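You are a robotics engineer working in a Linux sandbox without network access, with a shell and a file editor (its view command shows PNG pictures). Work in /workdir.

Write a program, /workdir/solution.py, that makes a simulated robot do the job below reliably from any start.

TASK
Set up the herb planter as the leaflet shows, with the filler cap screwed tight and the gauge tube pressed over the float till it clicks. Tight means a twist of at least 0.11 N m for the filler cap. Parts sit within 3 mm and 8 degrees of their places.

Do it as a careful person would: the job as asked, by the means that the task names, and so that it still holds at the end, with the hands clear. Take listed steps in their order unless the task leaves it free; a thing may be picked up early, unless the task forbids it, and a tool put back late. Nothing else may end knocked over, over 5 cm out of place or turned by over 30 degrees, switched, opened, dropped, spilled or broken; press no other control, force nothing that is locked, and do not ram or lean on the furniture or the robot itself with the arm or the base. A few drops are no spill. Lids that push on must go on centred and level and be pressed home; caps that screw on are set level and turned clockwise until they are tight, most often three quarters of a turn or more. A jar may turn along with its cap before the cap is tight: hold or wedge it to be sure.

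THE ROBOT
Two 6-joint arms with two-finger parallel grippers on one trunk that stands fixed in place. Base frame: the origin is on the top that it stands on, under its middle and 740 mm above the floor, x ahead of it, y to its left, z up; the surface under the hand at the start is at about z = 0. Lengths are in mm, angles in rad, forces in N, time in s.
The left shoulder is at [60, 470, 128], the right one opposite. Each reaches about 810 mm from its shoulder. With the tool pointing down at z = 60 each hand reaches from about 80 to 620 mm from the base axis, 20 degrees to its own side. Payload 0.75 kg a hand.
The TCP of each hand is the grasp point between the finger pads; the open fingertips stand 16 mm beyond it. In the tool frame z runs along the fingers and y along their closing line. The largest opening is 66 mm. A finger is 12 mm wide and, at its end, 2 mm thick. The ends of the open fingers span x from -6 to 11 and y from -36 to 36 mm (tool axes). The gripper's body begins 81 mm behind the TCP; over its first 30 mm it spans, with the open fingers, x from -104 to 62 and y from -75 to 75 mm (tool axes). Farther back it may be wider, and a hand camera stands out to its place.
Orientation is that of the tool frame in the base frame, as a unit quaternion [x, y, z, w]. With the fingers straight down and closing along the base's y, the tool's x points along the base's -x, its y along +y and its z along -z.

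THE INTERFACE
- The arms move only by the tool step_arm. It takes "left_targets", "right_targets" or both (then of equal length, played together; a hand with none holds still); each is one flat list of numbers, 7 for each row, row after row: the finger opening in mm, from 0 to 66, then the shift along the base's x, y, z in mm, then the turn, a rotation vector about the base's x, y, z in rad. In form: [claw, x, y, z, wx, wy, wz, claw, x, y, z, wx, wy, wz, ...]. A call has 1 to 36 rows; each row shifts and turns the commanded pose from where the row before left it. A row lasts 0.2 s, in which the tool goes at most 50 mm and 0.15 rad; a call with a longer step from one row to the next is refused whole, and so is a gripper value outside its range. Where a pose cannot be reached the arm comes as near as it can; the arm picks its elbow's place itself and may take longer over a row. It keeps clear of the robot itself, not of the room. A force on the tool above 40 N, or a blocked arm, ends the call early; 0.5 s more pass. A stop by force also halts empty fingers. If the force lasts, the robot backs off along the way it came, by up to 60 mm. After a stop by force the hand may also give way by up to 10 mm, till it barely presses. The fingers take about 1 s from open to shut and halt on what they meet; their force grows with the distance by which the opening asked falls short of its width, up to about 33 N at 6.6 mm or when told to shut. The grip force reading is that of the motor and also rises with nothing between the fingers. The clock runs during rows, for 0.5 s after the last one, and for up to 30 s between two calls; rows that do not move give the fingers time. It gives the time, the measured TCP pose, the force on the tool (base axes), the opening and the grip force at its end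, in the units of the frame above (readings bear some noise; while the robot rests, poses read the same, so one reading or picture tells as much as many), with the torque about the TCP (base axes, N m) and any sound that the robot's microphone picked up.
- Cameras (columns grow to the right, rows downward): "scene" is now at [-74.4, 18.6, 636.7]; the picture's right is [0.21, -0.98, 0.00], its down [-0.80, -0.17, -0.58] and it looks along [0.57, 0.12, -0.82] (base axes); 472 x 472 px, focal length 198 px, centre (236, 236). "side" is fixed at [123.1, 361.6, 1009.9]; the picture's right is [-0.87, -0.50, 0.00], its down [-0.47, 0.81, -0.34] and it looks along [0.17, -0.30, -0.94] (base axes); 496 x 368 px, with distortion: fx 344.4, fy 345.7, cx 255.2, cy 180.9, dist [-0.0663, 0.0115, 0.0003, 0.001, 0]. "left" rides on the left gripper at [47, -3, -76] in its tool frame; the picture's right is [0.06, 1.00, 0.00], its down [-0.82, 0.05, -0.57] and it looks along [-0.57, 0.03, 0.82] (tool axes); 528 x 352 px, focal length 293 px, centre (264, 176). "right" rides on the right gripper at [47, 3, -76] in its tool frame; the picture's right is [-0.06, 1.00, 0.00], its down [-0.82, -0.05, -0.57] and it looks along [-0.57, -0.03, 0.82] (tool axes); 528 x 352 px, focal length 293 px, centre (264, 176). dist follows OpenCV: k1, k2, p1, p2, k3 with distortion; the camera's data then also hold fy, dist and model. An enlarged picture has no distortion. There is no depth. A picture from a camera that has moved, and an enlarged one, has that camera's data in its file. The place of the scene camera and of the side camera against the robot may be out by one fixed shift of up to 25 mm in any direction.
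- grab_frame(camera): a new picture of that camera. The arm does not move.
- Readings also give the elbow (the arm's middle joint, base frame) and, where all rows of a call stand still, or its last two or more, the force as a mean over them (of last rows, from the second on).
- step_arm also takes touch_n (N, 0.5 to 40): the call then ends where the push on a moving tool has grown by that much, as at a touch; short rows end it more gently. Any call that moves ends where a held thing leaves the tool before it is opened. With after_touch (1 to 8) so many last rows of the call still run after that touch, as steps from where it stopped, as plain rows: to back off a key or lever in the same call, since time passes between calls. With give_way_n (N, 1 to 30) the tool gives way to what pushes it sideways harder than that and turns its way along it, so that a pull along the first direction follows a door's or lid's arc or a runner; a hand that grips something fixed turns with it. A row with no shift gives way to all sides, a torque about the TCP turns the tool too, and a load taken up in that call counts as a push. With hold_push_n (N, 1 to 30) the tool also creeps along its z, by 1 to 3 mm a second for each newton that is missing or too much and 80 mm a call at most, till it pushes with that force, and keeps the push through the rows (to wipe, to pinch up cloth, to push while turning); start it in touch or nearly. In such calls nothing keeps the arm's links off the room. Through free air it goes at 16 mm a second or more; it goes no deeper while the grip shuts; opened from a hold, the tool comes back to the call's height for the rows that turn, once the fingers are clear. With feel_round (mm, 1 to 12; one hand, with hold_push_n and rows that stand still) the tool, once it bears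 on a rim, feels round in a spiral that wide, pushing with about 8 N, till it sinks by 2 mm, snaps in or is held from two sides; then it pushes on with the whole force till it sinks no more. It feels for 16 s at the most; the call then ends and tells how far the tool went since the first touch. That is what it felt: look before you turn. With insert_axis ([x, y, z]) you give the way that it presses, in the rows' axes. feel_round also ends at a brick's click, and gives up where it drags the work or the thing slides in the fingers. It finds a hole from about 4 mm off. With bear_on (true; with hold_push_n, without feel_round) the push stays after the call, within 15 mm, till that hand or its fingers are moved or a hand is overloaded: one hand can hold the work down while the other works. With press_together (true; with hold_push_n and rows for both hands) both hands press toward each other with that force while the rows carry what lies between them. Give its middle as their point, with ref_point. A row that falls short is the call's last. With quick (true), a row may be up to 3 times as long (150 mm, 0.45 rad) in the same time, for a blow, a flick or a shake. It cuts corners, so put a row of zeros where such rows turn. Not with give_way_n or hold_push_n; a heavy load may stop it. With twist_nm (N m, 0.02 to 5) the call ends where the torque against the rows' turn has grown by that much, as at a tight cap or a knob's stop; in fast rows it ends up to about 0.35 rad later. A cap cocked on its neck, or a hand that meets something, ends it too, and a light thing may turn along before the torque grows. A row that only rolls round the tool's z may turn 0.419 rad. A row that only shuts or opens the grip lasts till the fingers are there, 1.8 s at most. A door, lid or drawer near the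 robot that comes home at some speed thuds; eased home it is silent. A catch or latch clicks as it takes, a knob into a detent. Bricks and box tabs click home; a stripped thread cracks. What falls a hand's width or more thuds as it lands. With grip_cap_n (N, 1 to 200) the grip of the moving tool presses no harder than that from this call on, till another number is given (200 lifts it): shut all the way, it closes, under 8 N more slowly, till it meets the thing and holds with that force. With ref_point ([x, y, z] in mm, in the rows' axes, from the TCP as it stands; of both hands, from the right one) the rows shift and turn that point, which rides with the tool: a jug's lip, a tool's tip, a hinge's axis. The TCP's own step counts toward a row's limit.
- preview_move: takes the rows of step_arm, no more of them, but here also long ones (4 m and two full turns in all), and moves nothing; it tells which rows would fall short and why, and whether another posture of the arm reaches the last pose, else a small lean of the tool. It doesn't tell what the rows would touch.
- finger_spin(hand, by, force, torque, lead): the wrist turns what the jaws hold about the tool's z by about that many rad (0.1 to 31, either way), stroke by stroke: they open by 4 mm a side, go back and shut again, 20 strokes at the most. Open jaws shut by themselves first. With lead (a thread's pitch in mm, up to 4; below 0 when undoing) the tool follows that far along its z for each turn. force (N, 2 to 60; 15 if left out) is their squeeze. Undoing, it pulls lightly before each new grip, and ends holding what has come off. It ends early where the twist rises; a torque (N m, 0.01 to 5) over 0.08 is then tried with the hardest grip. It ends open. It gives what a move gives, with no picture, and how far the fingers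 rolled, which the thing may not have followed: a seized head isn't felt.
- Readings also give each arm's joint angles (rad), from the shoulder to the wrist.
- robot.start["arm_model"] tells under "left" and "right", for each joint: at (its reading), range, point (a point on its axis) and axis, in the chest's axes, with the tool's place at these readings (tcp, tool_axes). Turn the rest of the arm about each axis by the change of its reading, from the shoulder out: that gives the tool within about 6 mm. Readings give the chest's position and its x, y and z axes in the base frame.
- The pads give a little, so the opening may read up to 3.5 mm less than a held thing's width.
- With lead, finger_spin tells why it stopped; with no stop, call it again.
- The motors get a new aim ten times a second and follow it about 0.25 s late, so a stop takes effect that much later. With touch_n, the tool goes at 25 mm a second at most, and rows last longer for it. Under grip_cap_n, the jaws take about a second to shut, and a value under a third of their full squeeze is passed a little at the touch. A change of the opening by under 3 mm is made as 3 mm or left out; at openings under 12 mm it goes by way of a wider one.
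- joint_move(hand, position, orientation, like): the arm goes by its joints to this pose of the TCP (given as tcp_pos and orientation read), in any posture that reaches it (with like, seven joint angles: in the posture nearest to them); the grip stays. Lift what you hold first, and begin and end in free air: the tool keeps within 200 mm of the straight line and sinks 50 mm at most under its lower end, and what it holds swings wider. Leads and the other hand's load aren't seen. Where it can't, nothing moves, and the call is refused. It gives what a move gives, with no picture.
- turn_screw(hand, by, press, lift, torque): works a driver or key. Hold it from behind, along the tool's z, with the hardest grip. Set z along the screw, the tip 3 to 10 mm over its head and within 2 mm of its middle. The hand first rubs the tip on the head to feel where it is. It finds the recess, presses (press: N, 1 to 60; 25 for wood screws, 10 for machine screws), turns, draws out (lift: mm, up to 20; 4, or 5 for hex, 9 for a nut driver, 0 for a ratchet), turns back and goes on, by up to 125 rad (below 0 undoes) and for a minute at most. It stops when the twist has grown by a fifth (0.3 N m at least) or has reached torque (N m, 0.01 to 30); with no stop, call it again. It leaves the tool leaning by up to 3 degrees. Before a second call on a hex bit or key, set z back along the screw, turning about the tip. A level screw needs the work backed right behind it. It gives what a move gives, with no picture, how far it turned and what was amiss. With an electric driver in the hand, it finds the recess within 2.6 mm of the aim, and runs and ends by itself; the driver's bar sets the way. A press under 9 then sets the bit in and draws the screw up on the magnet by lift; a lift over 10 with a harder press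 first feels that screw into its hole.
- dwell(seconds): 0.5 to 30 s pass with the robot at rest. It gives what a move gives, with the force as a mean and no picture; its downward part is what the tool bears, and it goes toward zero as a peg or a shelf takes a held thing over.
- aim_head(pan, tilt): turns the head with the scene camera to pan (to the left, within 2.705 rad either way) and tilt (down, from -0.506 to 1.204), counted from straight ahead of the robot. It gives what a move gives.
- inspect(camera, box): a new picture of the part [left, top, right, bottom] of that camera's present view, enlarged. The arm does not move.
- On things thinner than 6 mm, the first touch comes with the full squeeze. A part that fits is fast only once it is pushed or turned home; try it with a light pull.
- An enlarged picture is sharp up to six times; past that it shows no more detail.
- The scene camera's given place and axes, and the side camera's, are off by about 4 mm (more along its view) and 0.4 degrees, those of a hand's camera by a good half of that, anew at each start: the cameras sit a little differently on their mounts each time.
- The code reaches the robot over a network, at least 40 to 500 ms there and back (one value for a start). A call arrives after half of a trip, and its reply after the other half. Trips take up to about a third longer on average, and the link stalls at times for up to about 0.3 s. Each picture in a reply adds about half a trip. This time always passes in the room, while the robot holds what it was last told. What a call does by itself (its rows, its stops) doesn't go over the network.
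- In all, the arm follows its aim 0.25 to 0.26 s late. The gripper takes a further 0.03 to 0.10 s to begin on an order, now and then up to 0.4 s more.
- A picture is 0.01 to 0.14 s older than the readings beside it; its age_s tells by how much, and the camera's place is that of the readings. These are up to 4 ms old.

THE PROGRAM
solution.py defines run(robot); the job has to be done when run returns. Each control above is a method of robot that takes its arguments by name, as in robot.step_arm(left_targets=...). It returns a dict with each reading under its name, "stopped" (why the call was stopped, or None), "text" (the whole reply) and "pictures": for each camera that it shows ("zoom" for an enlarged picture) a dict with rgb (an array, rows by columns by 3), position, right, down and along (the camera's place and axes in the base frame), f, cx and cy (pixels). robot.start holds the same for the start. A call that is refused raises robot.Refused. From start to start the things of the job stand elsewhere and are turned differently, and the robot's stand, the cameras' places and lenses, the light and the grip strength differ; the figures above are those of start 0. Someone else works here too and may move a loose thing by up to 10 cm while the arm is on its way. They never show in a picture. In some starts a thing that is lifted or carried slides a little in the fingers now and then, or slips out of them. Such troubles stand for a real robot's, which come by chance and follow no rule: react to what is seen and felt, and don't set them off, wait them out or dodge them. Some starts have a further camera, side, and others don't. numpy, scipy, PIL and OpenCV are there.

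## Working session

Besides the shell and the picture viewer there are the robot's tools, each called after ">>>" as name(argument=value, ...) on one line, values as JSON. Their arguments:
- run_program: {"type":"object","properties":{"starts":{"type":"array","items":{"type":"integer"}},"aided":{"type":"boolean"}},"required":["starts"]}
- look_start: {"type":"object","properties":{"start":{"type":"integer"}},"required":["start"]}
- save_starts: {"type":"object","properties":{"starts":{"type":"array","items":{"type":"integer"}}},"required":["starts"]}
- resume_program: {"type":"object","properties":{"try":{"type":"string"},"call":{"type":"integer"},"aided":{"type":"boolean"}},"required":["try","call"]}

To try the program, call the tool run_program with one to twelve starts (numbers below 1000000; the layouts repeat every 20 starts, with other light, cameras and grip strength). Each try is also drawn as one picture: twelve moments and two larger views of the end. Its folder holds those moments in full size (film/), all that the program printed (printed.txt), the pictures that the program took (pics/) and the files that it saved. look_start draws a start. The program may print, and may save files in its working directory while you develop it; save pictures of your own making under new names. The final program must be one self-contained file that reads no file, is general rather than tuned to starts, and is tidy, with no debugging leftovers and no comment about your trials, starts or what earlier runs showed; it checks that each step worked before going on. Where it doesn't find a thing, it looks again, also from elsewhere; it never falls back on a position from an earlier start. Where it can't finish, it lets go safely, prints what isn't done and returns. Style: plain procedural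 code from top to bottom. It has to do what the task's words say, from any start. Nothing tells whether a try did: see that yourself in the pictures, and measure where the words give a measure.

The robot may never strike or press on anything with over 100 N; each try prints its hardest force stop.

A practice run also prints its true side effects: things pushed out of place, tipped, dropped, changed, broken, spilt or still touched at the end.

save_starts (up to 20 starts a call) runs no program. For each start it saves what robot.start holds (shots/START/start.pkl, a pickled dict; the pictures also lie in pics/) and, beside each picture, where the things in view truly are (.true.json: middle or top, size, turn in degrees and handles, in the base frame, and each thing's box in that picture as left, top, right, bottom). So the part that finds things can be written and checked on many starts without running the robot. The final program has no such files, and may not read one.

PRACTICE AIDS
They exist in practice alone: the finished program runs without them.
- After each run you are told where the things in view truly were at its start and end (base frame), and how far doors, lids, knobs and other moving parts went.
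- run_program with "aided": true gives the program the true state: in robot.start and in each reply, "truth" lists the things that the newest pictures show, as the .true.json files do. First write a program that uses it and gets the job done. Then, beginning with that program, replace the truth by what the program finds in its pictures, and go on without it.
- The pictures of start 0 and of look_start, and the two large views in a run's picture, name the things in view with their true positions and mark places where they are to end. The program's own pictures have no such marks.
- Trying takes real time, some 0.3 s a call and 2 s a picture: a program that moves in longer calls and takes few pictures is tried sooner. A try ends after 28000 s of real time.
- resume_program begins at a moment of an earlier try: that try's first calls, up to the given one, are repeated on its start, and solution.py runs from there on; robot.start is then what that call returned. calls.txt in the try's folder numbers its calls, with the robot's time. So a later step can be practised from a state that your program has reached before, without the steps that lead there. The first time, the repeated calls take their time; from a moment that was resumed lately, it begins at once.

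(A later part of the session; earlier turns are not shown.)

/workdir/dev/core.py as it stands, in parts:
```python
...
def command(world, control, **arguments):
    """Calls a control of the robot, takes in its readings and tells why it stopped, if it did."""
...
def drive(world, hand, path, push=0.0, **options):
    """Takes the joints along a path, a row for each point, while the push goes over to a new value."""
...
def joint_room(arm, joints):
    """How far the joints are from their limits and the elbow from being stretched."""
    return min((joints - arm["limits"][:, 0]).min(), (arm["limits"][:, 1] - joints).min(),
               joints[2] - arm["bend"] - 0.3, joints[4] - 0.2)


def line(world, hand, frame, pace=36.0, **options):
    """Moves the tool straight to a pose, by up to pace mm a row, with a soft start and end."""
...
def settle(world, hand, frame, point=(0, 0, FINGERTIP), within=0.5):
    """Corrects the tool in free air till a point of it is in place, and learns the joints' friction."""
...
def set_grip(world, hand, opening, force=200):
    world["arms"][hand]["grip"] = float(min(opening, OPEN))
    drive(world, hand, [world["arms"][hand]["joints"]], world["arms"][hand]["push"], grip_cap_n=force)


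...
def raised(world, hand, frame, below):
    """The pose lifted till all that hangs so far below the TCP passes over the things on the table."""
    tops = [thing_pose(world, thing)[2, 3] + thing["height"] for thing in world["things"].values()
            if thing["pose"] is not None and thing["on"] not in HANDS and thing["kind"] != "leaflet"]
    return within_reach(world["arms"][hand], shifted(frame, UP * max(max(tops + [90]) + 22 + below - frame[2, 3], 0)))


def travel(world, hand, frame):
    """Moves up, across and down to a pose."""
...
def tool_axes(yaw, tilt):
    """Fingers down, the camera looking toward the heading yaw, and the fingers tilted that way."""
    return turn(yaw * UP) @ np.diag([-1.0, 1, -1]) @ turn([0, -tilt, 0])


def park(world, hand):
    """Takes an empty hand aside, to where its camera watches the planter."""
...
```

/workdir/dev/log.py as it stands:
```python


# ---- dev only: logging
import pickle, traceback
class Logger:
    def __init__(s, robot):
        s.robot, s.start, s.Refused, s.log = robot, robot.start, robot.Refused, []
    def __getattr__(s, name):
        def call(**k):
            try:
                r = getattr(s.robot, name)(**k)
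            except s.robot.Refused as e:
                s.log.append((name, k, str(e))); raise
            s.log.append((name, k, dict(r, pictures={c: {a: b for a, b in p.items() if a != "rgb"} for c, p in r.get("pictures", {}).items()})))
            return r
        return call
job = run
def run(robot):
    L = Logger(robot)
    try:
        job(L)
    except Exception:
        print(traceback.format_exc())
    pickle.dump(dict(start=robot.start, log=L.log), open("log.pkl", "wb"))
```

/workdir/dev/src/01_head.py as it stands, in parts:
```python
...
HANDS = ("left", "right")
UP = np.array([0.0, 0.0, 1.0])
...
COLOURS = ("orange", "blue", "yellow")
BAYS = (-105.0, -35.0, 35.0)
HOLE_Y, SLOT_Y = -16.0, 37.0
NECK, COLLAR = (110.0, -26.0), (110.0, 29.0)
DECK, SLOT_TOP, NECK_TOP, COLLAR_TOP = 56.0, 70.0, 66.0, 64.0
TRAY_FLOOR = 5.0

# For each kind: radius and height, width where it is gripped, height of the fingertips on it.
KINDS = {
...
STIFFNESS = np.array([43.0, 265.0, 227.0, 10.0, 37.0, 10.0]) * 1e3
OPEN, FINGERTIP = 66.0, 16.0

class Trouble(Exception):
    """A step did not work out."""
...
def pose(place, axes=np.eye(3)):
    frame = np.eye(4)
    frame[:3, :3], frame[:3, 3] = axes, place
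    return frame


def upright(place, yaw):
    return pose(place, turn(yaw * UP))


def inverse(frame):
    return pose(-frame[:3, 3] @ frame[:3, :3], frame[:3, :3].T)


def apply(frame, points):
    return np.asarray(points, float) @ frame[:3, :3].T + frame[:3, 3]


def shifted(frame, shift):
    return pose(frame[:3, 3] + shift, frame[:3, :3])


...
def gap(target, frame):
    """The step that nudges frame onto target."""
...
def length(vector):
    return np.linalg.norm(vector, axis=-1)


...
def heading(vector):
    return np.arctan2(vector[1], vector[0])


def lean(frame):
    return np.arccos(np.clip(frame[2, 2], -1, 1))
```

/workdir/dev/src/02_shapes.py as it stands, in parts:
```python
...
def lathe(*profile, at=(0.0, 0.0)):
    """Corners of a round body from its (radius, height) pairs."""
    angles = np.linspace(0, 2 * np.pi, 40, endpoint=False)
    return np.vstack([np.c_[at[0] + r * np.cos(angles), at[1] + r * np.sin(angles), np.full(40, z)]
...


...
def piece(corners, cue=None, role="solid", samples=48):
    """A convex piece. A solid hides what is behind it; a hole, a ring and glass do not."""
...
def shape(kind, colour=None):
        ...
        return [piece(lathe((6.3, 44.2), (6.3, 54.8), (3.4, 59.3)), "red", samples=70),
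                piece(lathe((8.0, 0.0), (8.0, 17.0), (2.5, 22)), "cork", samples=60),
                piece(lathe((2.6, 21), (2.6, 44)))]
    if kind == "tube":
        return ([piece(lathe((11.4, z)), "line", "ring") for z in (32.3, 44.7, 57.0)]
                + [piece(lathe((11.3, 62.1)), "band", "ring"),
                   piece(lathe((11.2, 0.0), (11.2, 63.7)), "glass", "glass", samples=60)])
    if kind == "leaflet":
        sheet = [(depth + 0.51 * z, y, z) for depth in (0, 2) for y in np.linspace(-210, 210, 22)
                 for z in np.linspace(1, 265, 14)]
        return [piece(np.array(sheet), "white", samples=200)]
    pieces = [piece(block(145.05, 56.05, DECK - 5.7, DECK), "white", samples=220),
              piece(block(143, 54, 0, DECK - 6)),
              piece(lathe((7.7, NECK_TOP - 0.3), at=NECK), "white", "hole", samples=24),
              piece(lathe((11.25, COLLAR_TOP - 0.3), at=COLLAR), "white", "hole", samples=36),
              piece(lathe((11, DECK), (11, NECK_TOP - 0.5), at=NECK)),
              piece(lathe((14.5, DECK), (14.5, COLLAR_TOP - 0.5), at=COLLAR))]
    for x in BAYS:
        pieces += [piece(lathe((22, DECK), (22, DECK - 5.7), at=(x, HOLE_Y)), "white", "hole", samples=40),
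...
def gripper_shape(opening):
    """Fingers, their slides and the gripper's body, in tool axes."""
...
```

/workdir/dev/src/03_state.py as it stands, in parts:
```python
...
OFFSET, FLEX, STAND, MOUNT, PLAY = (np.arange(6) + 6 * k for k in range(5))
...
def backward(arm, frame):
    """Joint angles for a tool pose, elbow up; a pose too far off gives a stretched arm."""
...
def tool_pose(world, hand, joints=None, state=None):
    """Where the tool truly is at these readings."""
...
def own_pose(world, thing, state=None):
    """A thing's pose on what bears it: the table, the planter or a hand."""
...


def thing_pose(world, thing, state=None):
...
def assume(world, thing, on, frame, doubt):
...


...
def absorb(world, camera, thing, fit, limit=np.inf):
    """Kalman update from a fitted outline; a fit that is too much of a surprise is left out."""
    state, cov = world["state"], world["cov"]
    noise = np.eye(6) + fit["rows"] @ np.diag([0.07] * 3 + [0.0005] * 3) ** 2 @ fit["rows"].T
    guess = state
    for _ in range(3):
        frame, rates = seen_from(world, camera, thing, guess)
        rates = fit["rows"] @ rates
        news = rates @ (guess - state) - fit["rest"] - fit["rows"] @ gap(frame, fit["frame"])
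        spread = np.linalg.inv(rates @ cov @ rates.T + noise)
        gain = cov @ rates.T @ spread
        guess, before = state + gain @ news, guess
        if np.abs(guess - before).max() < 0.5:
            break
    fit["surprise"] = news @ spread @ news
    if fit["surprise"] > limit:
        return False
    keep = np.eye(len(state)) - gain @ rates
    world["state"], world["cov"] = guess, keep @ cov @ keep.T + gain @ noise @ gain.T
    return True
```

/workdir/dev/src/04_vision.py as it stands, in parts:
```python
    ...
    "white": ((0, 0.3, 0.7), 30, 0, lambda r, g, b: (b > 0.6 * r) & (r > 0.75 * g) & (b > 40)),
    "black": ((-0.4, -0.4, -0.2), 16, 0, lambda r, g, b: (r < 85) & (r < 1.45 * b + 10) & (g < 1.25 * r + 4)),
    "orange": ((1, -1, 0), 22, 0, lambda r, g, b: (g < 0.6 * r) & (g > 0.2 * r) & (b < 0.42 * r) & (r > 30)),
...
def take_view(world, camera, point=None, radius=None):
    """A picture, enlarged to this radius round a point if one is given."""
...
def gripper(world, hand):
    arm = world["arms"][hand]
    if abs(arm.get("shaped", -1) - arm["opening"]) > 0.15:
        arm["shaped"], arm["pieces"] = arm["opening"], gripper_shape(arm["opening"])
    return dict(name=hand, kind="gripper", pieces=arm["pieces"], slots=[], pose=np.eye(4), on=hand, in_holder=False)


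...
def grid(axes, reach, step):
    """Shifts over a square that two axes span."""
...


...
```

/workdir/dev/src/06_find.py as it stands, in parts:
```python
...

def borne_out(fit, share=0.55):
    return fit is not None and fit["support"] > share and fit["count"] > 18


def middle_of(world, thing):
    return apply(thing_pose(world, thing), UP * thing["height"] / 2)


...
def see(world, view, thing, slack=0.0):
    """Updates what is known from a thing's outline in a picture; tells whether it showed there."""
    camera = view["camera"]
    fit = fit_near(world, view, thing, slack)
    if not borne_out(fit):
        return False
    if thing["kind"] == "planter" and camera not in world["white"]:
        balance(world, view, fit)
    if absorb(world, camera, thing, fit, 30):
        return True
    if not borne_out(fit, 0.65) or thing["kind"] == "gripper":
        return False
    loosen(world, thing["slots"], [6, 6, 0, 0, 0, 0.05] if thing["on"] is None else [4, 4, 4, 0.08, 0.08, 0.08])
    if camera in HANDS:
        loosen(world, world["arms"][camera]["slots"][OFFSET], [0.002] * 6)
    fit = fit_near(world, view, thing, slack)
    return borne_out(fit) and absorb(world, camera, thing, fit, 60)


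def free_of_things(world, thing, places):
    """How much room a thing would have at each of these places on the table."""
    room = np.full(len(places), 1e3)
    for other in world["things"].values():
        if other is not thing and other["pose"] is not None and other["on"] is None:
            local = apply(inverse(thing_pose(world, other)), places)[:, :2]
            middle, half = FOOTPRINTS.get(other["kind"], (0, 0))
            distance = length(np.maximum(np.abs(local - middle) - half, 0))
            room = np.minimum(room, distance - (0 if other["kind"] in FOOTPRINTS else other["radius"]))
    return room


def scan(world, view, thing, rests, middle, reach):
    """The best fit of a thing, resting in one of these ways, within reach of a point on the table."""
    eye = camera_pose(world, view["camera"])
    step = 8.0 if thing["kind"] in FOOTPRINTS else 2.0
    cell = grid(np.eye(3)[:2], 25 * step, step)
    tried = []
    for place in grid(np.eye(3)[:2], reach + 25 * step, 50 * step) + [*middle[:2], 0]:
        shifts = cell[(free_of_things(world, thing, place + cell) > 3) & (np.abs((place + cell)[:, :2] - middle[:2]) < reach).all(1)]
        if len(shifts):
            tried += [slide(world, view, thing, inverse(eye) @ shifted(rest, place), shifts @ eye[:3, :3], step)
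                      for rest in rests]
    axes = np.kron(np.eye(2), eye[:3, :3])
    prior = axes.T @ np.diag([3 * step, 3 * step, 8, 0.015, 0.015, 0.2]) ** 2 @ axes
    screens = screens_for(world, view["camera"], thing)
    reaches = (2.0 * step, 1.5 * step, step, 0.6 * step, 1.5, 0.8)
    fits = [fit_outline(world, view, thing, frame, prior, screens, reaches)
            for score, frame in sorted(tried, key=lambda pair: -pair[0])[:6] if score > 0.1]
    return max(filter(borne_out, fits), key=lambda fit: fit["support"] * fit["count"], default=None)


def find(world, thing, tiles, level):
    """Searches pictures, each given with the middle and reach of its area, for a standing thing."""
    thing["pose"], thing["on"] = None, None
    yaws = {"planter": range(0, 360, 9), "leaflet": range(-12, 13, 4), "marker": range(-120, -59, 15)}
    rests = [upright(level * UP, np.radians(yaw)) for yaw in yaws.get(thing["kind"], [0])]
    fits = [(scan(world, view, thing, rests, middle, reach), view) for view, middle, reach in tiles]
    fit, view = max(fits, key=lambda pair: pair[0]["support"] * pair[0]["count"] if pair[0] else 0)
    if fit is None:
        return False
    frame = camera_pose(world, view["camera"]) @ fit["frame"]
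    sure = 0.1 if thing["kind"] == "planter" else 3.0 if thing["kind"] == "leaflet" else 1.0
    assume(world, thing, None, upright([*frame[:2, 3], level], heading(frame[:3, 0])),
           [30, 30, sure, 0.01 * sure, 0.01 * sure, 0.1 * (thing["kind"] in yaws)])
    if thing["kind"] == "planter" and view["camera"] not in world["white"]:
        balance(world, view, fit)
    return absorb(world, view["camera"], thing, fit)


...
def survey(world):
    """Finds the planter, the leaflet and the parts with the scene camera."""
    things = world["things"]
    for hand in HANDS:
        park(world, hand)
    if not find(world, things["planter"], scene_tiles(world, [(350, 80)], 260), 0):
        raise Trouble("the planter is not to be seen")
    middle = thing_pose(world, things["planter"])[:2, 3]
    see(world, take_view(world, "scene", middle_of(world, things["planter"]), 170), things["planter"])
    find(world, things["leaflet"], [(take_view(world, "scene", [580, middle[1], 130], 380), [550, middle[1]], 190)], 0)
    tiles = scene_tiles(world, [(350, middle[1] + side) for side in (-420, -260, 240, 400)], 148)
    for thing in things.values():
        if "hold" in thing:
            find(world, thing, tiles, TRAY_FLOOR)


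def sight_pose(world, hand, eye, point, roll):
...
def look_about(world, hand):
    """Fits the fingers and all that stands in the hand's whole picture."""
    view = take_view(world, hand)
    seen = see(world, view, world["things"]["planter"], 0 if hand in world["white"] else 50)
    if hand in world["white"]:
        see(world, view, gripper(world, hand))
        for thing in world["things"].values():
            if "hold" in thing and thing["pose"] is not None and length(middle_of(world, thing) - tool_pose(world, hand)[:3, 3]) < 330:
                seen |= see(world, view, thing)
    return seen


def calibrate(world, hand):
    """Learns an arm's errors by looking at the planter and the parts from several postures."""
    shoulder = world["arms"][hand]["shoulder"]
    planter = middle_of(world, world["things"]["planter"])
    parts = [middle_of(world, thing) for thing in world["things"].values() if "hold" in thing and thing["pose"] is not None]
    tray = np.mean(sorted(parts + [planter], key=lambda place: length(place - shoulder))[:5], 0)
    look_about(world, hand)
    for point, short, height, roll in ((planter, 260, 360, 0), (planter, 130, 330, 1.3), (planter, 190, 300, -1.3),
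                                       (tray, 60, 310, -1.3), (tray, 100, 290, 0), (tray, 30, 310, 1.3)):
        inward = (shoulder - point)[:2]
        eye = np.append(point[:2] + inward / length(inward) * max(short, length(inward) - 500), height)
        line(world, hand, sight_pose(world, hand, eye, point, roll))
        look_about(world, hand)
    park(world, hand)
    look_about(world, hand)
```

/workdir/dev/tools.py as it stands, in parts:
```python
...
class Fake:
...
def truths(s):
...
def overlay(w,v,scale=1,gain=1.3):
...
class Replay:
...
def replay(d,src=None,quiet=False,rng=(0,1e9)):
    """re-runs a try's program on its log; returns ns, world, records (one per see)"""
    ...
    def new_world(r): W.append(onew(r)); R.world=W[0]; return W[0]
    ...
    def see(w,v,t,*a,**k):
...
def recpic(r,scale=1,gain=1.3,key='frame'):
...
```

View /tmp/m.png

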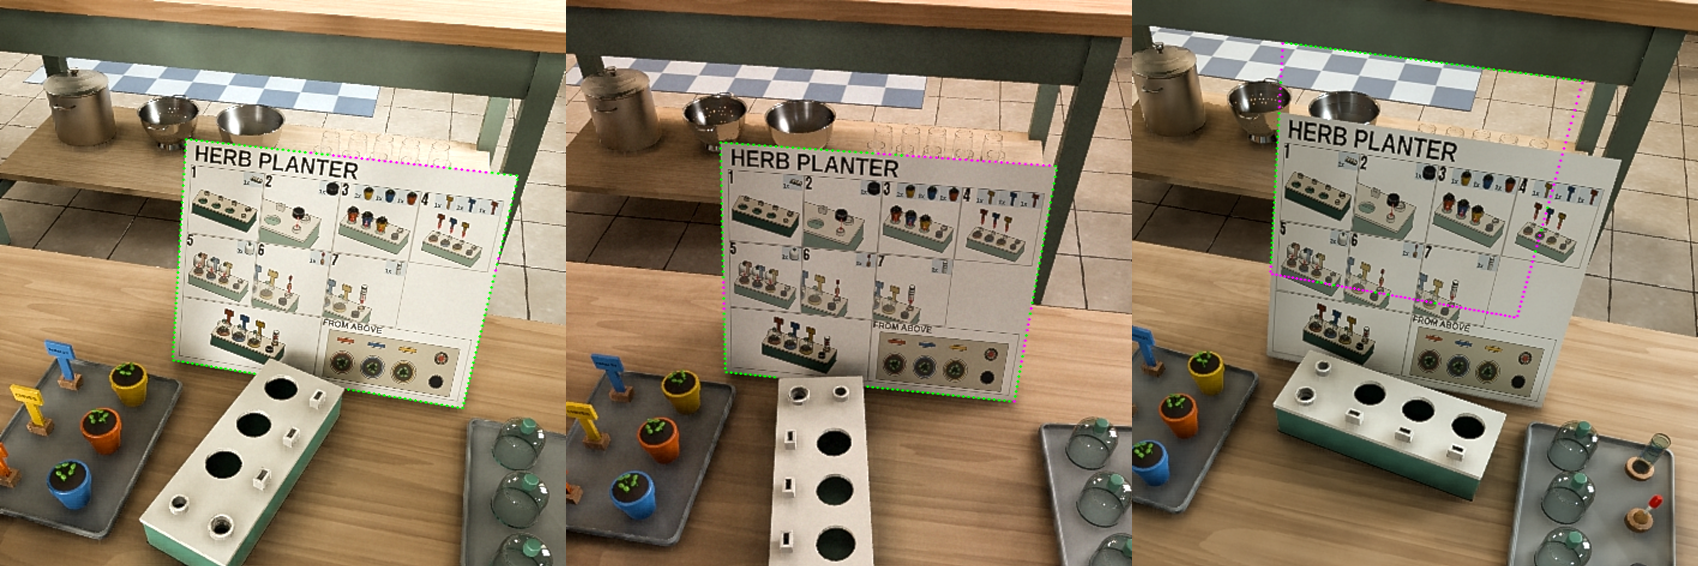

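```bash
cd /workdir
python3 - <<'E'
s=open('dev/src/02_shapes.py').read()
s=s.replace("depth + 0.51 * z, y, z)","depth + 0.577 * z, y, z)").replace("np.linspace(1, 265, 14)","np.linspace(3, 263, 14)").replace('piece(np.array(sheet), "white", samples=200)','piece(np.array(sheet), "paper", samples=200)')
open('dev/src/02_shapes.py','w').write(s)
s=open('dev/src/04_vision.py').read()
s=s.replace('''    "black":''','''    "paper": ((-1, 0, 1), 14, 0, lambda r, g, b: (b > 0.72 * r) & (r > 0.9 * g) & (b > 40)),
    "black":''')
s=s.replace('''slots=[], pose=np.eye(4), on=hand, in_holder=False)''','''slots=[], pose=np.eye(4), on=hand, in_holder=False,
                radius=40.0, height=0.0, need=0.55)''')
open('dev/src/04_vision.py','w').write(s)
s=open('dev/src/03_state.py').read()
s=s.replace('''    noise = np.eye(6) + fit["rows"] @ np.diag([0.07] * 3 + [0.0005] * 3) ** 2 @ fit["rows"].T
''','''    size = max(thing["radius"], thing["height"] / 2)
    flaws = fit["rows"] @ np.c_[np.diag([0.08] * 3 + [0.12 / size] * 3), np.append(fit["frame"][:3, 3], [0] * 3) * 0.2 / size]
    noise = np.eye(6) + flaws @ flaws.T
''')
open('dev/src/03_state.py','w').write(s)
s=open('dev/src/01_head.py').read()
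a=s.index('# For each kind'); b=s.index('FOOTPRINTS')
s=s[:a]+'''# For each kind: radius and height, and the share of its outline that a picture needs to show.
# For the parts also: width and force of the grip, height of the fingertips on the part,
# and the height of its foot where it enters its place and where it is home.
KINDS = {
    "planter": dict(radius=155.0, height=70.0, need=0.45),
    "leaflet": dict(radius=250.0, height=265.0, need=0.4),
    "cap": dict(radius=16.0, height=16.3, need=0.5, width=32.0, force=15, hold=4.0, entry=66.0, home=58.0),
    "pot": dict(radius=24.5, height=60.0, need=0.5, width=49.0, force=11, hold=36.0, entry=56.0, home=22.0),
    "marker": dict(radius=19.0, height=80.0, need=0.55, width=5.5, force=20, hold=62.0, entry=70.0, home=50.0),
    "cloche": dict(radius=28.5, height=64.0, need=0.42, width=15.0, force=15, hold=53.0, entry=82.0, home=56.0),
    "float": dict(radius=8.0, height=59.0, need=0.5, width=12.0, force=11, hold=44.0, entry=64.0, home=40.0),
    "tube": dict(radius=11.0, height=65.0, need=0.24, width=22.0, force=15, hold=48.0, entry=102.0, home=58.0),
}
'''+s[b:]
open('dev/src/01_head.py','w').write(s)
s=open('dev/src/06_find.py').read()
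s=s.replace('''def borne_out(fit, share=0.55):
    return fit is not None and fit["support"] > share and''','''def borne_out(thing, fit, margin=0.0):
    return fit is not None and fit["support"] > thing["need"] + margin and''').replace("borne_out(fit, 0.65)","borne_out(thing, fit, 0.12)").replace("borne_out(fit)","borne_out(thing, fit)")
s=s.replace('''max(filter(borne_out, fits), key''','''max((fit for fit in fits if borne_out(thing, fit)), key''')
s=s.replace('''            find(world, thing, tiles, TRAY_FLOOR)
''','''            find(world, thing, tiles, TRAY_FLOOR)
    world["tray spots"] = np.array([middle_of(world, thing) for thing in known_parts(world)])
''')
s=s.replace('''def middle_of''','''def known_parts(world):
    return [thing for thing in world["things"].values() if "hold" in thing and thing["pose"] is not None]


def middle_of''')
s=s.replace('''        for thing in world["things"].values():
            if "hold" in thing and thing["pose"] is not None and length''','''        for thing in known_parts(world):
            if length''').replace('''for thing in world["things"].values() if "hold" in thing and thing["pose"] is not None]
    tray''','''for thing in known_parts(world)]
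    tray''')
s=s.replace("[30, 30, sure, 0.01 * sure","[30, 30, 0.5 * sure, 0.01 * sure")
open('dev/src/06_find.py','w').write(s)
E
cat > dev/src/07_plan.py <<'E'
# ---------------------------------------------------------------- choosing grips

def grip_pose(thing, yaw, tilt):
    """The tool's pose in a thing's axes when it grips that thing."""
    axes = tool_axes(yaw, tilt)
    lowest = min(axes[2] @ (-3, 0, FINGERTIP), axes[2] @ (7, 0, FINGERTIP + 1))
    return pose([*-axes[:2] @ PAD, thing["hold"] - lowest], axes)


def grip_width(thing, grip):
    return 37.0 if thing["kind"] == "marker" and abs(grip[0, 1]) > 0.7 else thing["width"]


def obstacles(world, hand, thing, near):
    """Points on all that a hand has to stay clear of, near a place, while it handles a thing."""
    others = [other for other in world["things"].values() if other is not thing and other["pose"] is not None]
    others += [gripper(world, other) for other in HANDS if other != hand]
    points = [apply(thing_pose(world, other), np.vstack([part["corners"] for part in other["pieces"]])[::2])
              for other in others]
    points = np.vstack(points + [lathe((50, 40), *((25, z) for z in range(80, 400, 40)))[::4]])
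    return points[length((points - near)[:, :2]) < 230]


def strain(world, hand, frames, solids, points):
    """How near a hand comes to its limits or to obstacles at these poses; infinite where it can't be."""
    arm, worst = world["arms"][hand], 0.0
    corners = np.vstack([solid["corners"] for solid in solids[:1] + solids[2:4] + solids[5:]])
    for frame in frames:
        joints = backward(arm, frame) - world["state"][arm["slots"][OFFSET]]
        room = min(joint_room(arm, joints), 2.9 - abs(joints[5]))
        if room < 0.1:
            return np.inf
        local = apply(inverse(frame), points)
        clear = min((local @ solid["planes"][:, :3].T + solid["planes"][:, 3]).max(1).min(initial=40) for solid in solids)
        clear = min(clear, apply(frame, corners)[:, 2].min() - 20)
        if clear < 1:
            return np.inf
        worst = max(worst, 0.2 / min(room, 0.6) + 5 / min(clear, 15) + 0.1 * abs(joints[5]))
    return worst


def backed_off(frame, distance):
    return shifted(frame, -distance * frame[:3, 2])


def rise_of(thing, seat):
    """How far over a seat a thing has to come before it goes down."""
    return thing["entry"] - thing["home"] if seat["on"] == "planter" else 15.0 * seat["holder"]


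def seat_pose(world, seat, yaw=0.0):
    frame = seat["pose"] @ upright((0, 0, 0), yaw)
    return thing_pose(world, world["things"]["planter"]) @ frame if seat["on"] == "planter" else frame


def best_turn(world, hand, thing, grip, seat):
    """The least strain with which a thing, gripped so, is set on a seat, and its turn there."""
    points = obstacles(world, hand, thing, seat_pose(world, seat)[:3, 3])
    points = points[points[:, 2] > (DECK + 1 if seat["on"] == "planter" else 0)]
    solids = gripper_shape(grip_width(thing, grip) + 10)
    options = []
    for yaw in np.radians(range(0, 360, 180 if thing["kind"] == "marker" else 15)):
        frame = seat_pose(world, seat, yaw) @ grip
        over = shifted(frame, (rise_of(thing, seat) + 12) * UP)
        high = raised(world, hand, over, length(grip[:3, 3]))
        options.append((strain(world, hand, [over, frame, high], solids, points) + length(gap(high, over)[:2]) / 15, yaw))
    return min(options)


def plan_carry(world, thing, hand, seat, frame):
    """The least strain with which a hand brings a thing from a pose to a seat, and the grip for it."""
    points = obstacles(world, hand, thing, frame[:3, 3])
    points = points[points[:, 2] > (DECK + 1 if thing["on"] == "planter" else 0)]
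    best = np.inf, None
    for tilt in (0.0,) if thing["kind"] == "cap" else (0.0, 0.15, 0.3, 0.45, 0.6):
        for yaw in np.radians(range(0, 360, 90 if thing["kind"] == "marker" else 15)):
            grip = grip_pose(thing, yaw, tilt)
            if yaw == 0 or thing["kind"] == "marker":
                placing = best_turn(world, hand, thing, grip, seat)[0] + 6 * (tilt - 0.1) ** 2
                placing += 0.5 * (grip_width(thing, grip) != thing["width"])
                solids = gripper_shape(min(grip_width(thing, grip) + 22, OPEN))
            if placing < best[0]:
                frames = [shifted(frame @ grip, 45 * UP), frame @ grip, backed_off(frame @ grip, 55)]
                cost = placing + strain(world, hand, frames, solids, points)
                best = (cost, grip) if cost < best[0] else best
    return best


def free_spot(world, thing):
    """A seat on the bare table that both hands reach."""
    spots = grid(np.eye(3)[:2], 200, 10) + [300, 0, 0]
    room = np.minimum(free_of_things(world, thing, spots) - 65, length(spots) - 175)
    room = np.minimum(room, length((spots[:, None] - world["tray spots"])[..., :2]).min(1) - 120)
    reach = np.max([length(spots - arm["shoulder"]) for arm in world["arms"].values()], 0)
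    return dict(on=None, holder=False, pose=pose(spots[np.argmin(reach - 10 * np.minimum(room, 0))]))


def plan_route(world, thing, seat):
    """Hand, grip and seat of the next carry: straight to the seat, or to where the other hand takes over."""
    frame, spot = thing_pose(world, thing), free_spot(world, thing)
    routes = [(*plan_carry(world, thing, hand, seat, frame), hand, seat) for hand in HANDS]
    if thing["kind"] != "marker" and min(route[0] for route in routes) > 3.0:
        for hand, other in (HANDS, HANDS[::-1]):
            cost, grip = plan_carry(world, thing, hand, spot, frame)
            if cost < np.inf:
                routes.append((cost + plan_carry(world, thing, other, seat, spot["pose"])[0], grip, hand, spot))
    cost, grip, hand, seat = min(routes, key=lambda route: route[0])
    if cost == np.inf:
        raise Trouble("no grip brings it to its place")
    return hand, grip, seat


E
sed -i 's/^OPEN, FINGERTIP = 66.0, 16.0/OPEN, FINGERTIP = 66.0, 16.0\nPAD = np.array([0.5, 0.0, 11.0])/' dev/src/01_head.py
cat > dev/src/08_handle.py <<'E'
# ---------------------------------------------------------------- picking and placing

def look_at(world, camera, thing, slack=0.0):
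    radius = max(thing["radius"], thing["height"] / 2) + 18 + slack
    return see(world, take_view(world, camera, middle_of(world, thing), radius), thing, slack)


def pick(world, hand, thing, grip):
    arm, width = world["arms"][hand], grip_width(thing, grip)
    arm["grip"] = OPEN
    travel(world, hand, backed_off(thing_pose(world, thing) @ grip, 55))
    if not look_at(world, hand, thing, 8):
        raise Trouble("it is not where it was")
    arm["grip"] = min(width + 22, OPEN)
    settle(world, hand, backed_off(thing_pose(world, thing) @ grip, 27), within=1.5)
    settle(world, hand, thing_pose(world, thing) @ grip, within=0.8)
    if not look_at(world, hand, thing):
        raise Trouble("it is not between the fingers")
    settle(world, hand, thing_pose(world, thing) @ grip, within=0.7)
    held = inverse(tool_pose(world, hand)) @ thing_pose(world, thing)
    set_grip(world, hand, 0, thing["force"])
    if not width - 4 < arm["opening"] < width + 2.5:
        raise Trouble("the fingers did not close on it")
    assume(world, thing, hand, held, [0.8, 0.8, 0.6, 0.015, 0.02, 0.015])
    line(world, hand, shifted(tool_pose(world, hand), 30 * UP), pace=8)
    thing["in_holder"] = False
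    look_at(world, hand, thing)


def watch(world, hand, thing, seat, cameras):
    """Looks at a held thing over its seat; tells how many cameras saw it."""
    seen = 0
    for camera in cameras:
        view = take_view(world, camera, thing_pose(world, thing)[:3, 3] + 10 * UP, 60 if camera == hand else 85)
        if seat["on"] == "planter":
            see(world, view, world["things"]["planter"])
        seen += see(world, view, thing)
    return seen


def place(world, hand, thing, seat):
    cost, yaw = best_turn(world, hand, thing, inverse(own_pose(world, thing)), seat)
    if cost == np.inf:
        raise Trouble("the hand can't set it down as it is held")

    def over(height):
        return shifted(seat_pose(world, seat, yaw), height * UP) @ inverse(own_pose(world, thing))

    rise = rise_of(thing, seat)
    travel(world, hand, over(rise + 12))
    watch(world, hand, thing, seat, ["scene", HANDS[hand == "left"], hand])
    settle(world, hand, over(rise + 4), own_pose(world, thing)[:3, 3])
    watch(world, hand, thing, seat, [hand])
    settle(world, hand, over(rise + 2), own_pose(world, thing)[:3, 3], 0.4)
    if thing["kind"] == "tube" and seat["on"]:
        settle(world, hand, over(COLLAR_TOP + 3 - thing["home"]), own_pose(world, thing)[:3, 3], 0.4)
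        watch(world, hand, thing, seat, [hand])
        settle(world, hand, over(COLLAR_TOP + 2 - thing["home"]), own_pose(world, thing)[:3, 3], 0.4)
    line(world, hand, over(0), pace=4, push=2.0)
    watch(world, hand, thing, seat, [HANDS[hand == "left"], hand])


def release(world, hand, thing, seat):
    arm = world["arms"][hand]
    frame = thing_pose(world, thing)
    if seat["on"] == "planter":
        frame = inverse(thing_pose(world, world["things"]["planter"])) @ frame
    set_grip(world, hand, arm["opening"] + 12)
    assume(world, thing, seat["on"], frame, [1.5, 1.5, 1.5, 0.03, 0.03, 0.03])
    line(world, hand, backed_off(tool_pose(world, hand), 50), pace=12)
    set_grip(world, hand, OPEN)
    look_at(world, hand, thing)
    look_at(world, HANDS[hand == "left"] if seat["on"] else "scene", thing)


E
cat > dev/t2.py <<'E'
def seat_of(thing):
    k = thing["kind"]; first, *rest = thing["name"].split()
    xy = NECK if k == "cap" else COLLAR if k in ("float", "tube") else (BAYS[int(rest[0]) - 1], HOLE_Y) if k == "cloche" else (BAYS[COLOURS.index(first)], SLOT_Y if k == "marker" else HOLE_Y)
    return dict(on="planter", holder=False, pose=pose([*xy, thing["home"]]))
def run(robot):
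    world = new_world(robot); T = world["things"]
    survey(world)
    for hand in HANDS:
        calibrate(world, hand)
    busy = None
    for name in ["cap", "yellow pot", "yellow marker", "cloche 3", "float", "tube"]:
        thing = T[name]
        try:
            while thing["on"] != "planter":
                hand, grip, seat = plan_route(world, thing, seat_of(thing))
                print(name, hand, seat["on"], "tilt %.2f" % np.arccos(-grip[2, 2]))
                if busy not in (None, hand): park(world, busy)
                busy = hand
                pick(world, hand, thing, grip)
                place(world, hand, thing, seat)
                print("  foot z %.1f width %.1f" % (thing_pose(world, thing)[2, 3], world["arms"][hand]["opening"]))
                if seat["on"] and name == "cap":
                    command(world, "finger_spin", hand=hand, by=12, force=15, torque=0.17, lead=2.5)
                    print(world["reply"]["text"][:300])
                if seat["on"] and name == "tube":
                    set_grip(world, hand, 0, 200); q = world["arms"][hand]["joints"]
                    for push in (6, 12, 18, 24, 30, 0):
                        st = drive(world, hand, [q] * 4, push); r = world["reply"]
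                        print("  push", push, st, r[hand + "_wrist_force"], thing_pose(world, thing)[:3, 3].round(1), ((world["arms"][hand]["joints"] - q) * 1e3).round(), [l for l in r["text"].split("\n") if "click" in l])
                release(world, hand, thing, seat)
                print("  rests", own_pose(world, thing)[:3, 3].round(1), "lean %.1f" % np.degrees(lean(thing_pose(world, thing))))
        except Trouble as e:
            print("TROUBLE", name, e)
            if thing["on"] in HANDS: return
            set_grip(world, hand, OPEN)
    park(world, busy)
E
dev/build.sh dev/t2.py dev/log.py
cat > dev/plan.py <<'E'
from tools import *
import time
exec(open('dev/t2.py').read().split('def run')[0])
for s in map(int,sys.argv[1:]):
    S=pickle.load(open(f'shots/{s}/start.pkl','rb')); w=new_world(Fake(S)); TT=truths(s); T=w['things']; used=[]
    for n,t in T.items():
        c=[x for x in TT if x['name'].endswith(t['kind']) and (n.split()[0] not in COLOURS or n.split()[0] in x['name']) and x not in used]
        if c:
            x=c[0]; used.append(x); t['pose']=upright([*x['centre'][:2],5*('hold' in t)],np.radians(x['yaw']))
            if n=='leaflet': t['pose']=t['pose']@upright([0,-96.5,0],np.pi/2)
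    if T['leaflet']['pose'] is None: T['leaflet']['pose']=pose([535,T['planter']['pose'][1,3],0])
    w['tray spots']=np.array([middle_of(w,t) for t in known_parts(w)]); m=T['planter']['pose'][:3,3]
    for h,sd in zip(HANDS,(1,-1)):
        p=np.array([340,m[1]+400*sd,250]); w['arms'][h]['joints']=backward(w['arms'][h],pose(p,tool_axes(heading(m-p),.5)))
    out=[]; t0=time.time()
    for n in ['cap']+[c+' pot' for c in COLOURS]+[c+' marker' for c in COLOURS]+['cloche 1','cloche 2','cloche 3','float','tube']:
        t=T[n]; txt=n.split()[-1][0] if n[:2]!='cl' else 'C'
        try:
            while t['pose'] is not None and t['on']!='planter':
                h,g,seat=plan_route(w,t,seat_of(t)); txt+=':%s%.0f/%.1f'%(h[0].upper(),np.degrees(np.arccos(-g[2,2])),plan_carry(w,t,h,seat,thing_pose(w,t))[0]); t['pose'],t['on']=seat['pose'],seat['on']
        except Trouble: txt+=':FAIL'
        t['pose'],t['on']=seat_of(t)['pose'],'planter'; out.append(txt)
    print(s,' '.join(out),'%.0fs'%(time.time()-t0))
E
export OMP_NUM_THREADS=1 OPENBLAS_NUM_THREADS=1; python3 dev/plan.py {0..9} > /tmp/p1 & python3 dev/plan.py {10..19} > /tmp/p2; wait; cat /tmp/p1 /tmp/p2
```

```text
0 c:R0/1.4:L0/1.6 p:L26/2.5 p:L9/1.6 p:L9/1.5 m:L26/2.4 m:L17/1.8 m:L9/1.6 C:R26/3.0 C:R9/1.4:L17/1.7 C:R9/1.4:L9/1.4 f:R9/1.4:L9/1.4 t:R9/1.4:L9/1.5 10s
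1 c:R0/2.1 p:L9/1.4 p:L9/1.4 p:L9/1.4 m:L9/1.6 m:L9/1.6 m:L17/2.0 C:R9/1.4:L9/1.4 C:R9/1.4:L9/1.4 C:R9/1.4:L9/1.4 f:R17/2.1 t:R17/2.1 9s
2 c:R0/1.4:L0/1.6 p:L9/1.5 p:L9/1.4 p:L9/1.4 m:L17/1.9 m:L9/1.6 m:L9/1.6 C:R9/1.4:L17/1.6 C:R9/1.4:L9/1.4 C:R9/1.4:L9/1.3 f:R9/1.4:L9/1.4 t:R9/1.4:L9/1.5 12s
3 c:R0/2.4 p:L9/1.4 p:L9/1.4 p:L9/1.4 m:L9/1.6 m:L9/1.7 m:L17/2.2 C:R9/1.4:L9/1.3 C:R9/1.4:L9/1.4 C:R9/1.4:L9/1.4 f:R26/2.3 t:R26/2.4 9s
4 c:R0/1.4:L0/1.6 p:L9/1.4 p:L9/1.4 p:L9/1.5 m:L9/1.6 m:L9/1.6 m:L9/1.7 C:R9/1.4:L9/1.4 C:R9/1.4:L9/1.4 C:R9/1.4:L9/1.4 f:R26/2.3 t:R26/2.4 10s
5 c:R0/1.4:L0/1.6 p:L9/1.4 p:L9/1.4 p:L9/1.4 m:L9/1.6 m:L9/1.6 m:L9/1.6 C:R26/2.7 C:R9/1.4:L9/1.4 C:R9/1.4:L9/1.4 f:R9/1.4:L9/1.4 t:R9/1.4:L9/1.5 12s
6 c:R0/1.9 p:L9/1.4 p:L9/1.4 p:L9/1.4 m:L9/1.6 m:L9/1.6 m:L9/1.7 C:R9/1.4:L9/1.4 C:R9/1.4:L9/1.4 C:R9/1.4:L9/1.4 f:R26/2.3 t:R26/2.4 8s
7 c:R0/1.4:L0/1.6 p:L9/1.4 p:L9/1.4 p:L9/1.4 m:L9/1.6 m:L9/1.6 m:L9/1.6 C:R9/1.4:L9/1.4 C:R9/1.4:L9/1.4 C:R9/1.4:L9/1.4 f:R9/1.4:L9/1.4 t:R9/1.4:L9/1.5 12s
8 c:R0/1.6 p:L9/1.4 p:L9/1.4 p:L9/1.4 m:L0/1.6 m:L9/1.6 m:L9/1.7 C:R9/1.4:L9/1.4 C:R9/1.4:L9/1.4 C:R26/2.3 f:R17/1.8 t:R17/1.8 8s
9 c:R0/1.6 p:L9/1.4 p:L9/1.4 p:L9/1.4 m:L9/1.6 m:L9/1.8 m:L26/2.5 C:R9/1.4:L9/1.4 C:R9/1.4:L9/1.4 C:R26/2.6 f:R17/1.9 t:R17/1.9 7s
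10 c:R0/1.8 p:L9/1.4 p:L9/1.4 p:L9/1.4 m:L9/1.7 m:L9/1.7 m:L17/2.1 C:R9/1.4:L9/1.4 C:R9/1.4:L9/1.4 C:R9/1.4:L9/1.4 f:R17/1.9 t:R17/1.8 9s
11 c:R0/1.7 p:L9/1.4 p:L0/1.4 p:L9/1.5 m:L9/1.6 m:L9/1.6 m:L9/1.6 C:R9/1.4:L9/1.4 C:R9/1.4:L9/1.4 C:L26/2.4 f:R26/2.3 t:R26/2.4 8s
12 c:R0/1.6 p:L9/1.4 p:L9/1.4 p:L9/1.4 m:L0/1.6 m:L9/1.6 m:L17/1.9 C:R9/1.4:L9/1.4 C:R9/1.4:L9/1.4 C:R17/1.9 f:R9/1.7 t:R9/1.8 9s
13 c:R0/1.4:L0/1.6 p:L9/1.4 p:L9/1.4 p:L9/1.4 m:L9/1.7 m:L9/1.6 m:L9/1.6 C:R26/2.3 C:R9/1.4:L9/1.4 C:R9/1.4:L9/1.4 f:R9/1.4:L9/1.4 t:R9/1.3:L9/1.5 12s
14 c:R0/1.4:L0/1.6 p:L9/1.4 p:L9/1.4 p:L9/1.4 m:L9/1.6 m:L9/1.6 m:L9/1.6 C:R26/2.6 C:R9/1.4:L9/1.4 C:R9/1.4:L9/1.4 f:R9/1.4:L9/1.4 t:R9/1.4:L9/1.5 12s
15 c:R0/1.4:L0/1.6 p:L9/1.4 p:L9/1.4 p:L9/1.4 m:L9/1.7 m:L9/1.6 m:L9/1.6 C:R9/1.4:L9/1.4 C:R9/1.4:L9/1.4 C:R9/1.4:L9/1.4 f:R9/1.4:L9/1.4 t:R9/1.4:L9/1.5 11s
16 c:R0/1.4:L0/1.6 p:L9/1.5 p:L9/1.4 p:L9/1.4 m:L26/2.6 m:L17/2.2 m:L9/1.8 C:R9/1.4:L17/1.7 C:R9/1.4:L9/1.4 C:R9/1.4:L9/1.4 f:R17/2.0 t:R17/2.0 8s
17 c:R0/1.6 p:L9/1.4 p:L0/1.4 p:L9/1.4 m:L9/1.7 m:L17/2.0 m:L26/2.7 C:R9/1.4:L9/1.4 C:R9/1.4:L9/1.4 C:R26/2.5 f:R17/1.8 t:R17/1.8 8s
18 c:R0/1.6 p:L9/1.4 p:L9/1.4 p:L17/1.8 m:L9/1.6 m:L17/2.2 m:L34/3.4 C:R9/1.4:L9/1.4 C:R17/2.0 C:R9/1.4 f:R9/1.4 t:R9/1.5 7s
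19 c:R0/1.4:L0/1.6 p:L26/2.4 p:L9/1.7 p:L9/1.5 m:L17/2.3 m:L17/1.9 m:L9/1.6 C:R26/2.3 C:R9/1.4:L17/1.8 C:R9/1.4:L9/1.5 f:R9/1.4:L9/1.4 t:R9/1.4:L9/1.5 9s
```

>>> run_program(starts=[12,14], aided=true)

```text
start 12: the program ran to its end; ended at 460 s after 353 calls; force stops 0; side effects: none; picture: runs/010_start12/film.png
truly, at the start (base frame, mm): herb planter middle [334.0, 60.0, 35.0], turned -79.0 degrees; orange basil pot middle [314.0, 312.0, 35.0], turned -84.0 degrees; orange basil marker middle [220.0, 398.0, 45.0], turned -84.0 degrees; small cloche middle [420.0, -227.0, 37.0], turned -92.0 degrees; blue parsley pot middle [229.0, 304.0, 35.0], turned -84.0 degrees; blue parsley marker middle [389.0, 415.0, 45.0], turned -84.0 degrees; small cloche middle [335.0, -225.0, 37.0], turned -92.0 degrees; yellow chives pot middle [399.0, 320.0, 35.0], turned -84.0 degrees; yellow chives marker middle [305.0, 407.0, 45.0], turned -84.0 degrees; small cloche middle [250.0, -222.0, 37.0], turned -92.0 degrees; red-tipped float middle [332.0, -320.0, 35.0], turned -92.0 degrees; gauge tube middle [417.0, -322.0, 38.0], turned -92.0 degrees; filler cap middle [247.0, -317.0, 13.0], turned -92.0 degrees; grey parts tray middle [334.0, -265.0, 8.0], turned -92.0 degrees; grey parts tray middle [310.0, 352.0, 10.0], turned -84.0 degrees
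truly, at the end (base frame, mm): herb planter middle [333.0, 59.0, 35.0], turned -79.0 degrees; orange basil pot middle [314.0, 312.0, 35.0], turned -85.0 degrees; orange basil marker middle [221.0, 399.0, 45.0], turned -85.0 degrees; small cloche middle [420.0, -227.0, 37.0], turned -92.0 degrees; blue parsley pot middle [230.0, 304.0, 35.0], turned -85.0 degrees; blue parsley marker middle [390.0, 415.0, 45.0], turned -85.0 degrees; small cloche middle [335.0, -225.0, 37.0], turned -92.0 degrees; yellow chives pot middle [323.0, 21.0, 52.0], turned -91.0 degrees; yellow chives marker middle [376.0, 32.0, 96.0], turned -79.0 degrees; small cloche middle [322.0, 21.0, 88.0], turned -96.0 degrees; red-tipped float middle [382.0, -43.0, 74.0], turned -17.0 degrees; gauge tube middle [382.0, -43.0, 90.0], turned -79.0 degrees; filler cap middle [328.0, -54.0, 65.0], turned -45.0 degrees; grey parts tray middle [334.0, -265.0, 8.0], turned -92.0 degrees; grey parts tray middle [311.0, 352.0, 10.0], turned -85.0 degrees
cap right planter tilt 0.00
  foot z 62.4 width 30.6
time_s: 155.8
left_tcp_pos: [335.0, 457.4, 250.4]
left_orientation: [0.713, 0.657, -0.175, 0.173]
left_wrist_force: [-1.3, 1.0, 1.0]
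left_mean force: [0.13, -0.08, 1.09]
left_moment: [0.05, 0.03, -0.06]
left_width: 65.9
left_grip_force: 0.0
left_joint angles: [-0.288, -0.223, 0.0, 1.82, 0.473, 1.705
  rests [111.1 -27.1  59.1] lean 4.5
yellow pot left None tilt 0.00
  foot z 1.5 width 47.7
  rests [179.7  -0.5   1.4] lean 0.4
yellow pot left planter tilt 0.15
  foot z 22.8 width 47.7
  rests [ 35.3 -16.   22.1] lean 0.2
yellow marker left planter tilt 0.30
  foot z 68.8 width 5.1
  rests [36.7 37.9 61.7] lean 3.4
cloche 3 right None tilt 0.15
  foot z -0.2 width 14.6
  rests [180.4  -1.2  -0.6] lean 0.1
cloche 3 right planter tilt 0.30
  foot z 57.5 width 14.7
  rests [ 33.2 -15.2  58.5] lean 4.8
float right planter tilt 0.30
  foot z 44.3 width 11.0
  rests [110.   28.5  43.3] lean 0.9
tube right planter tilt 0.15
  foot z 63.7 width 21.4
  push 6 None [1.3, 2.4, 13.4] [382.9 -45.5  63.8] [-0. -2.  3. -0. -0. -2.] []
  push 12 None [2.0, 0.4, 15.9] [383.3 -45.6  63.8] [-2.  2. -3.  3.  5.  2.] []
  push 18 None [4.0, 3.9, 17.6] [381.3 -49.3  64.2] [ -3. -11.  17.   3.   2.   0.] []
  push 24 None [2.1, 1.0, 25.6] [382.5 -46.5  61.3] [-2.  4. -0.  3.  5. -7.] []
  push 30 None [6.2, 5.4, 26.3] [382.2 -46.8  61.1] [-2.  5. -0.  3.  7. -5.] []
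  push 0 None [-0.4, 0.2, -0.7] [384.8 -43.2  64.4] [  5.   2.  -4. -11.  -5.  18.] []
  rests [110.7  27.9  64.9] lean 8.0

start 14: the program ran to its end; ended at 282 s after 219 calls; force stops 0; side effects: none; picture: runs/010_start14/film.png
truly, at the start (base frame, mm): herb planter middle [322.0, 120.0, 35.0], turned -4.0 degrees; orange basil pot middle [367.0, 350.0, 35.0], turned -89.0 degrees; orange basil marker middle [281.0, 444.0, 45.0], turned -89.0 degrees; small cloche middle [448.0, -188.0, 37.0], turned -87.0 degrees; blue parsley pot middle [282.0, 349.0, 35.0], turned -89.0 degrees; blue parsley marker middle [451.0, 446.0, 45.0], turned -89.0 degrees; small cloche middle [363.0, -193.0, 37.0], turned -87.0 degrees; yellow chives pot middle [452.0, 351.0, 35.0], turned -89.0 degrees; yellow chives marker middle [366.0, 445.0, 45.0], turned -89.0 degrees; small cloche middle [278.0, -198.0, 37.0], turned -87.0 degrees; red-tipped float middle [368.0, -288.0, 35.0], turned -87.0 degrees; gauge tube middle [453.0, -283.0, 38.0], turned -87.0 degrees; filler cap middle [284.0, -293.0, 13.0], turned -87.0 degrees; grey parts tray middle [366.0, 390.0, 10.0], turned -89.0 degrees; grey parts tray middle [365.0, -233.0, 8.0], turned -87.0 degrees; planter leaflet middle [633.0, 117.0, 133.0], turned -90.0 degrees
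truly, at the end (base frame, mm): herb planter middle [322.0, 120.0, 35.0], turned -4.0 degrees; orange basil pot middle [367.0, 350.0, 35.0], turned -89.0 degrees; orange basil marker middle [281.0, 444.0, 45.0], turned -89.0 degrees; small cloche middle [448.0, -188.0, 37.0], turned -87.0 degrees; blue parsley pot middle [282.0, 349.0, 35.0], turned -89.0 degrees; blue parsley marker middle [451.0, 446.0, 45.0], turned -89.0 degrees; small cloche middle [363.0, -193.0, 37.0], turned -87.0 degrees; yellow chives pot middle [356.0, 102.0, 52.0], turned -108.0 degrees; yellow chives marker middle [360.0, 155.0, 96.0], turned -3.0 degrees; small cloche middle [355.0, 101.0, 88.0], turned -28.0 degrees; red-tipped float middle [368.0, -288.0, 35.0], turned -87.0 degrees; gauge tube middle [453.0, -283.0, 38.0], turned -87.0 degrees; filler cap middle [171.0, 0.0, 8.0], turned -67.0 degrees; grey parts tray middle [365.0, -233.0, 8.0], turned -87.0 degrees; grey parts tray middle [366.0, 390.0, 10.0], turned -89.0 degrees
cap right None tilt 0.00
  foot z -0.7 width 31.2
  rests [ 1.794e+02  1.000e-01 -1.500e+00] lean 3.2
TROUBLE cap no grip brings it to its place
yellow pot left planter tilt 0.15
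  foot z 22.2 width 48.1
  rests [ 34.1 -15.9  22.1] lean 0.3
yellow marker left planter tilt 0.15
  foot z 56.6 width 5.1
  rests [35.  37.  55.9] lean 0.4
cloche 3 right None tilt 0.15
  foot z -0.6 width 14.5
  rests [259.5   0.3  -0.7] lean 0.2
cloche 3 right planter tilt 0.60
  foot z 55.5 width 14.8
  rests [ 33.8 -16.8  55.8] lean 0.6
TROUBLE float no grip brings it to its place
TROUBLE tube no grip brings it to its place
```

```bash
cd /workdir; cat runs/010_start*/printed.txt
```

```text
cap right planter tilt 0.00
  foot z 62.4 width 30.6
time_s: 155.8
left_tcp_pos: [335.0, 457.4, 250.4]
left_orientation: [0.713, 0.657, -0.175, 0.173]
left_wrist_force: [-1.3, 1.0, 1.0]
left_mean force: [0.13, -0.08, 1.09]
left_moment: [0.05, 0.03, -0.06]
left_width: 65.9
left_grip_force: 0.0
left_joint angles: [-0.288, -0.223, 0.0, 1.82, 0.473, 1.705
  rests [111.1 -27.1  59.1] lean 4.5
yellow pot left None tilt 0.00
  foot z 1.5 width 47.7
  rests [179.7  -0.5   1.4] lean 0.4
yellow pot left planter tilt 0.15
  foot z 22.8 width 47.7
  rests [ 35.3 -16.   22.1] lean 0.2
yellow marker left planter tilt 0.30
  foot z 68.8 width 5.1
  rests [36.7 37.9 61.7] lean 3.4
cloche 3 right None tilt 0.15
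  foot z -0.2 width 14.6
  rests [180.4  -1.2  -0.6] lean 0.1
cloche 3 right planter tilt 0.30
  foot z 57.5 width 14.7
  rests [ 33.2 -15.2  58.5] lean 4.8
float right planter tilt 0.30
  foot z 44.3 width 11.0
  rests [110.   28.5  43.3] lean 0.9
tube right planter tilt 0.15
  foot z 63.7 width 21.4
  push 6 None [1.3, 2.4, 13.4] [382.9 -45.5  63.8] [-0. -2.  3. -0. -0. -2.] []
  push 12 None [2.0, 0.4, 15.9] [383.3 -45.6  63.8] [-2.  2. -3.  3.  5.  2.] []
  push 18 None [4.0, 3.9, 17.6] [381.3 -49.3  64.2] [ -3. -11.  17.   3.   2.   0.] []
  push 24 None [2.1, 1.0, 25.6] [382.5 -46.5  61.3] [-2.  4. -0.  3.  5. -7.] []
  push 30 None [6.2, 5.4, 26.3] [382.2 -46.8  61.1] [-2.  5. -0.  3.  7. -5.] []
  push 0 None [-0.4, 0.2, -0.7] [384.8 -43.2  64.4] [  5.   2.  -4. -11.  -5.  18.] []
  rests [110.7  27.9  64.9] lean 8.0
cap right None tilt 0.00
  foot z -0.7 width 31.2
  rests [ 1.794e+02  1.000e-01 -1.500e+00] lean 3.2
TROUBLE cap no grip brings it to its place
yellow pot left planter tilt 0.15
  foot z 22.2 width 48.1
  rests [ 34.1 -15.9  22.1] lean 0.3
yellow marker left planter tilt 0.15
  foot z 56.6 width 5.1
  rests [35.  37.  55.9] lean 0.4
cloche 3 right None tilt 0.15
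  foot z -0.6 width 14.5
  rests [259.5   0.3  -0.7] lean 0.2
cloche 3 right planter tilt 0.60
  foot z 55.5 width 14.8
  rests [ 33.8 -16.8  55.8] lean 0.6
TROUBLE float no grip brings it to its place
TROUBLE tube no grip brings it to its place
```

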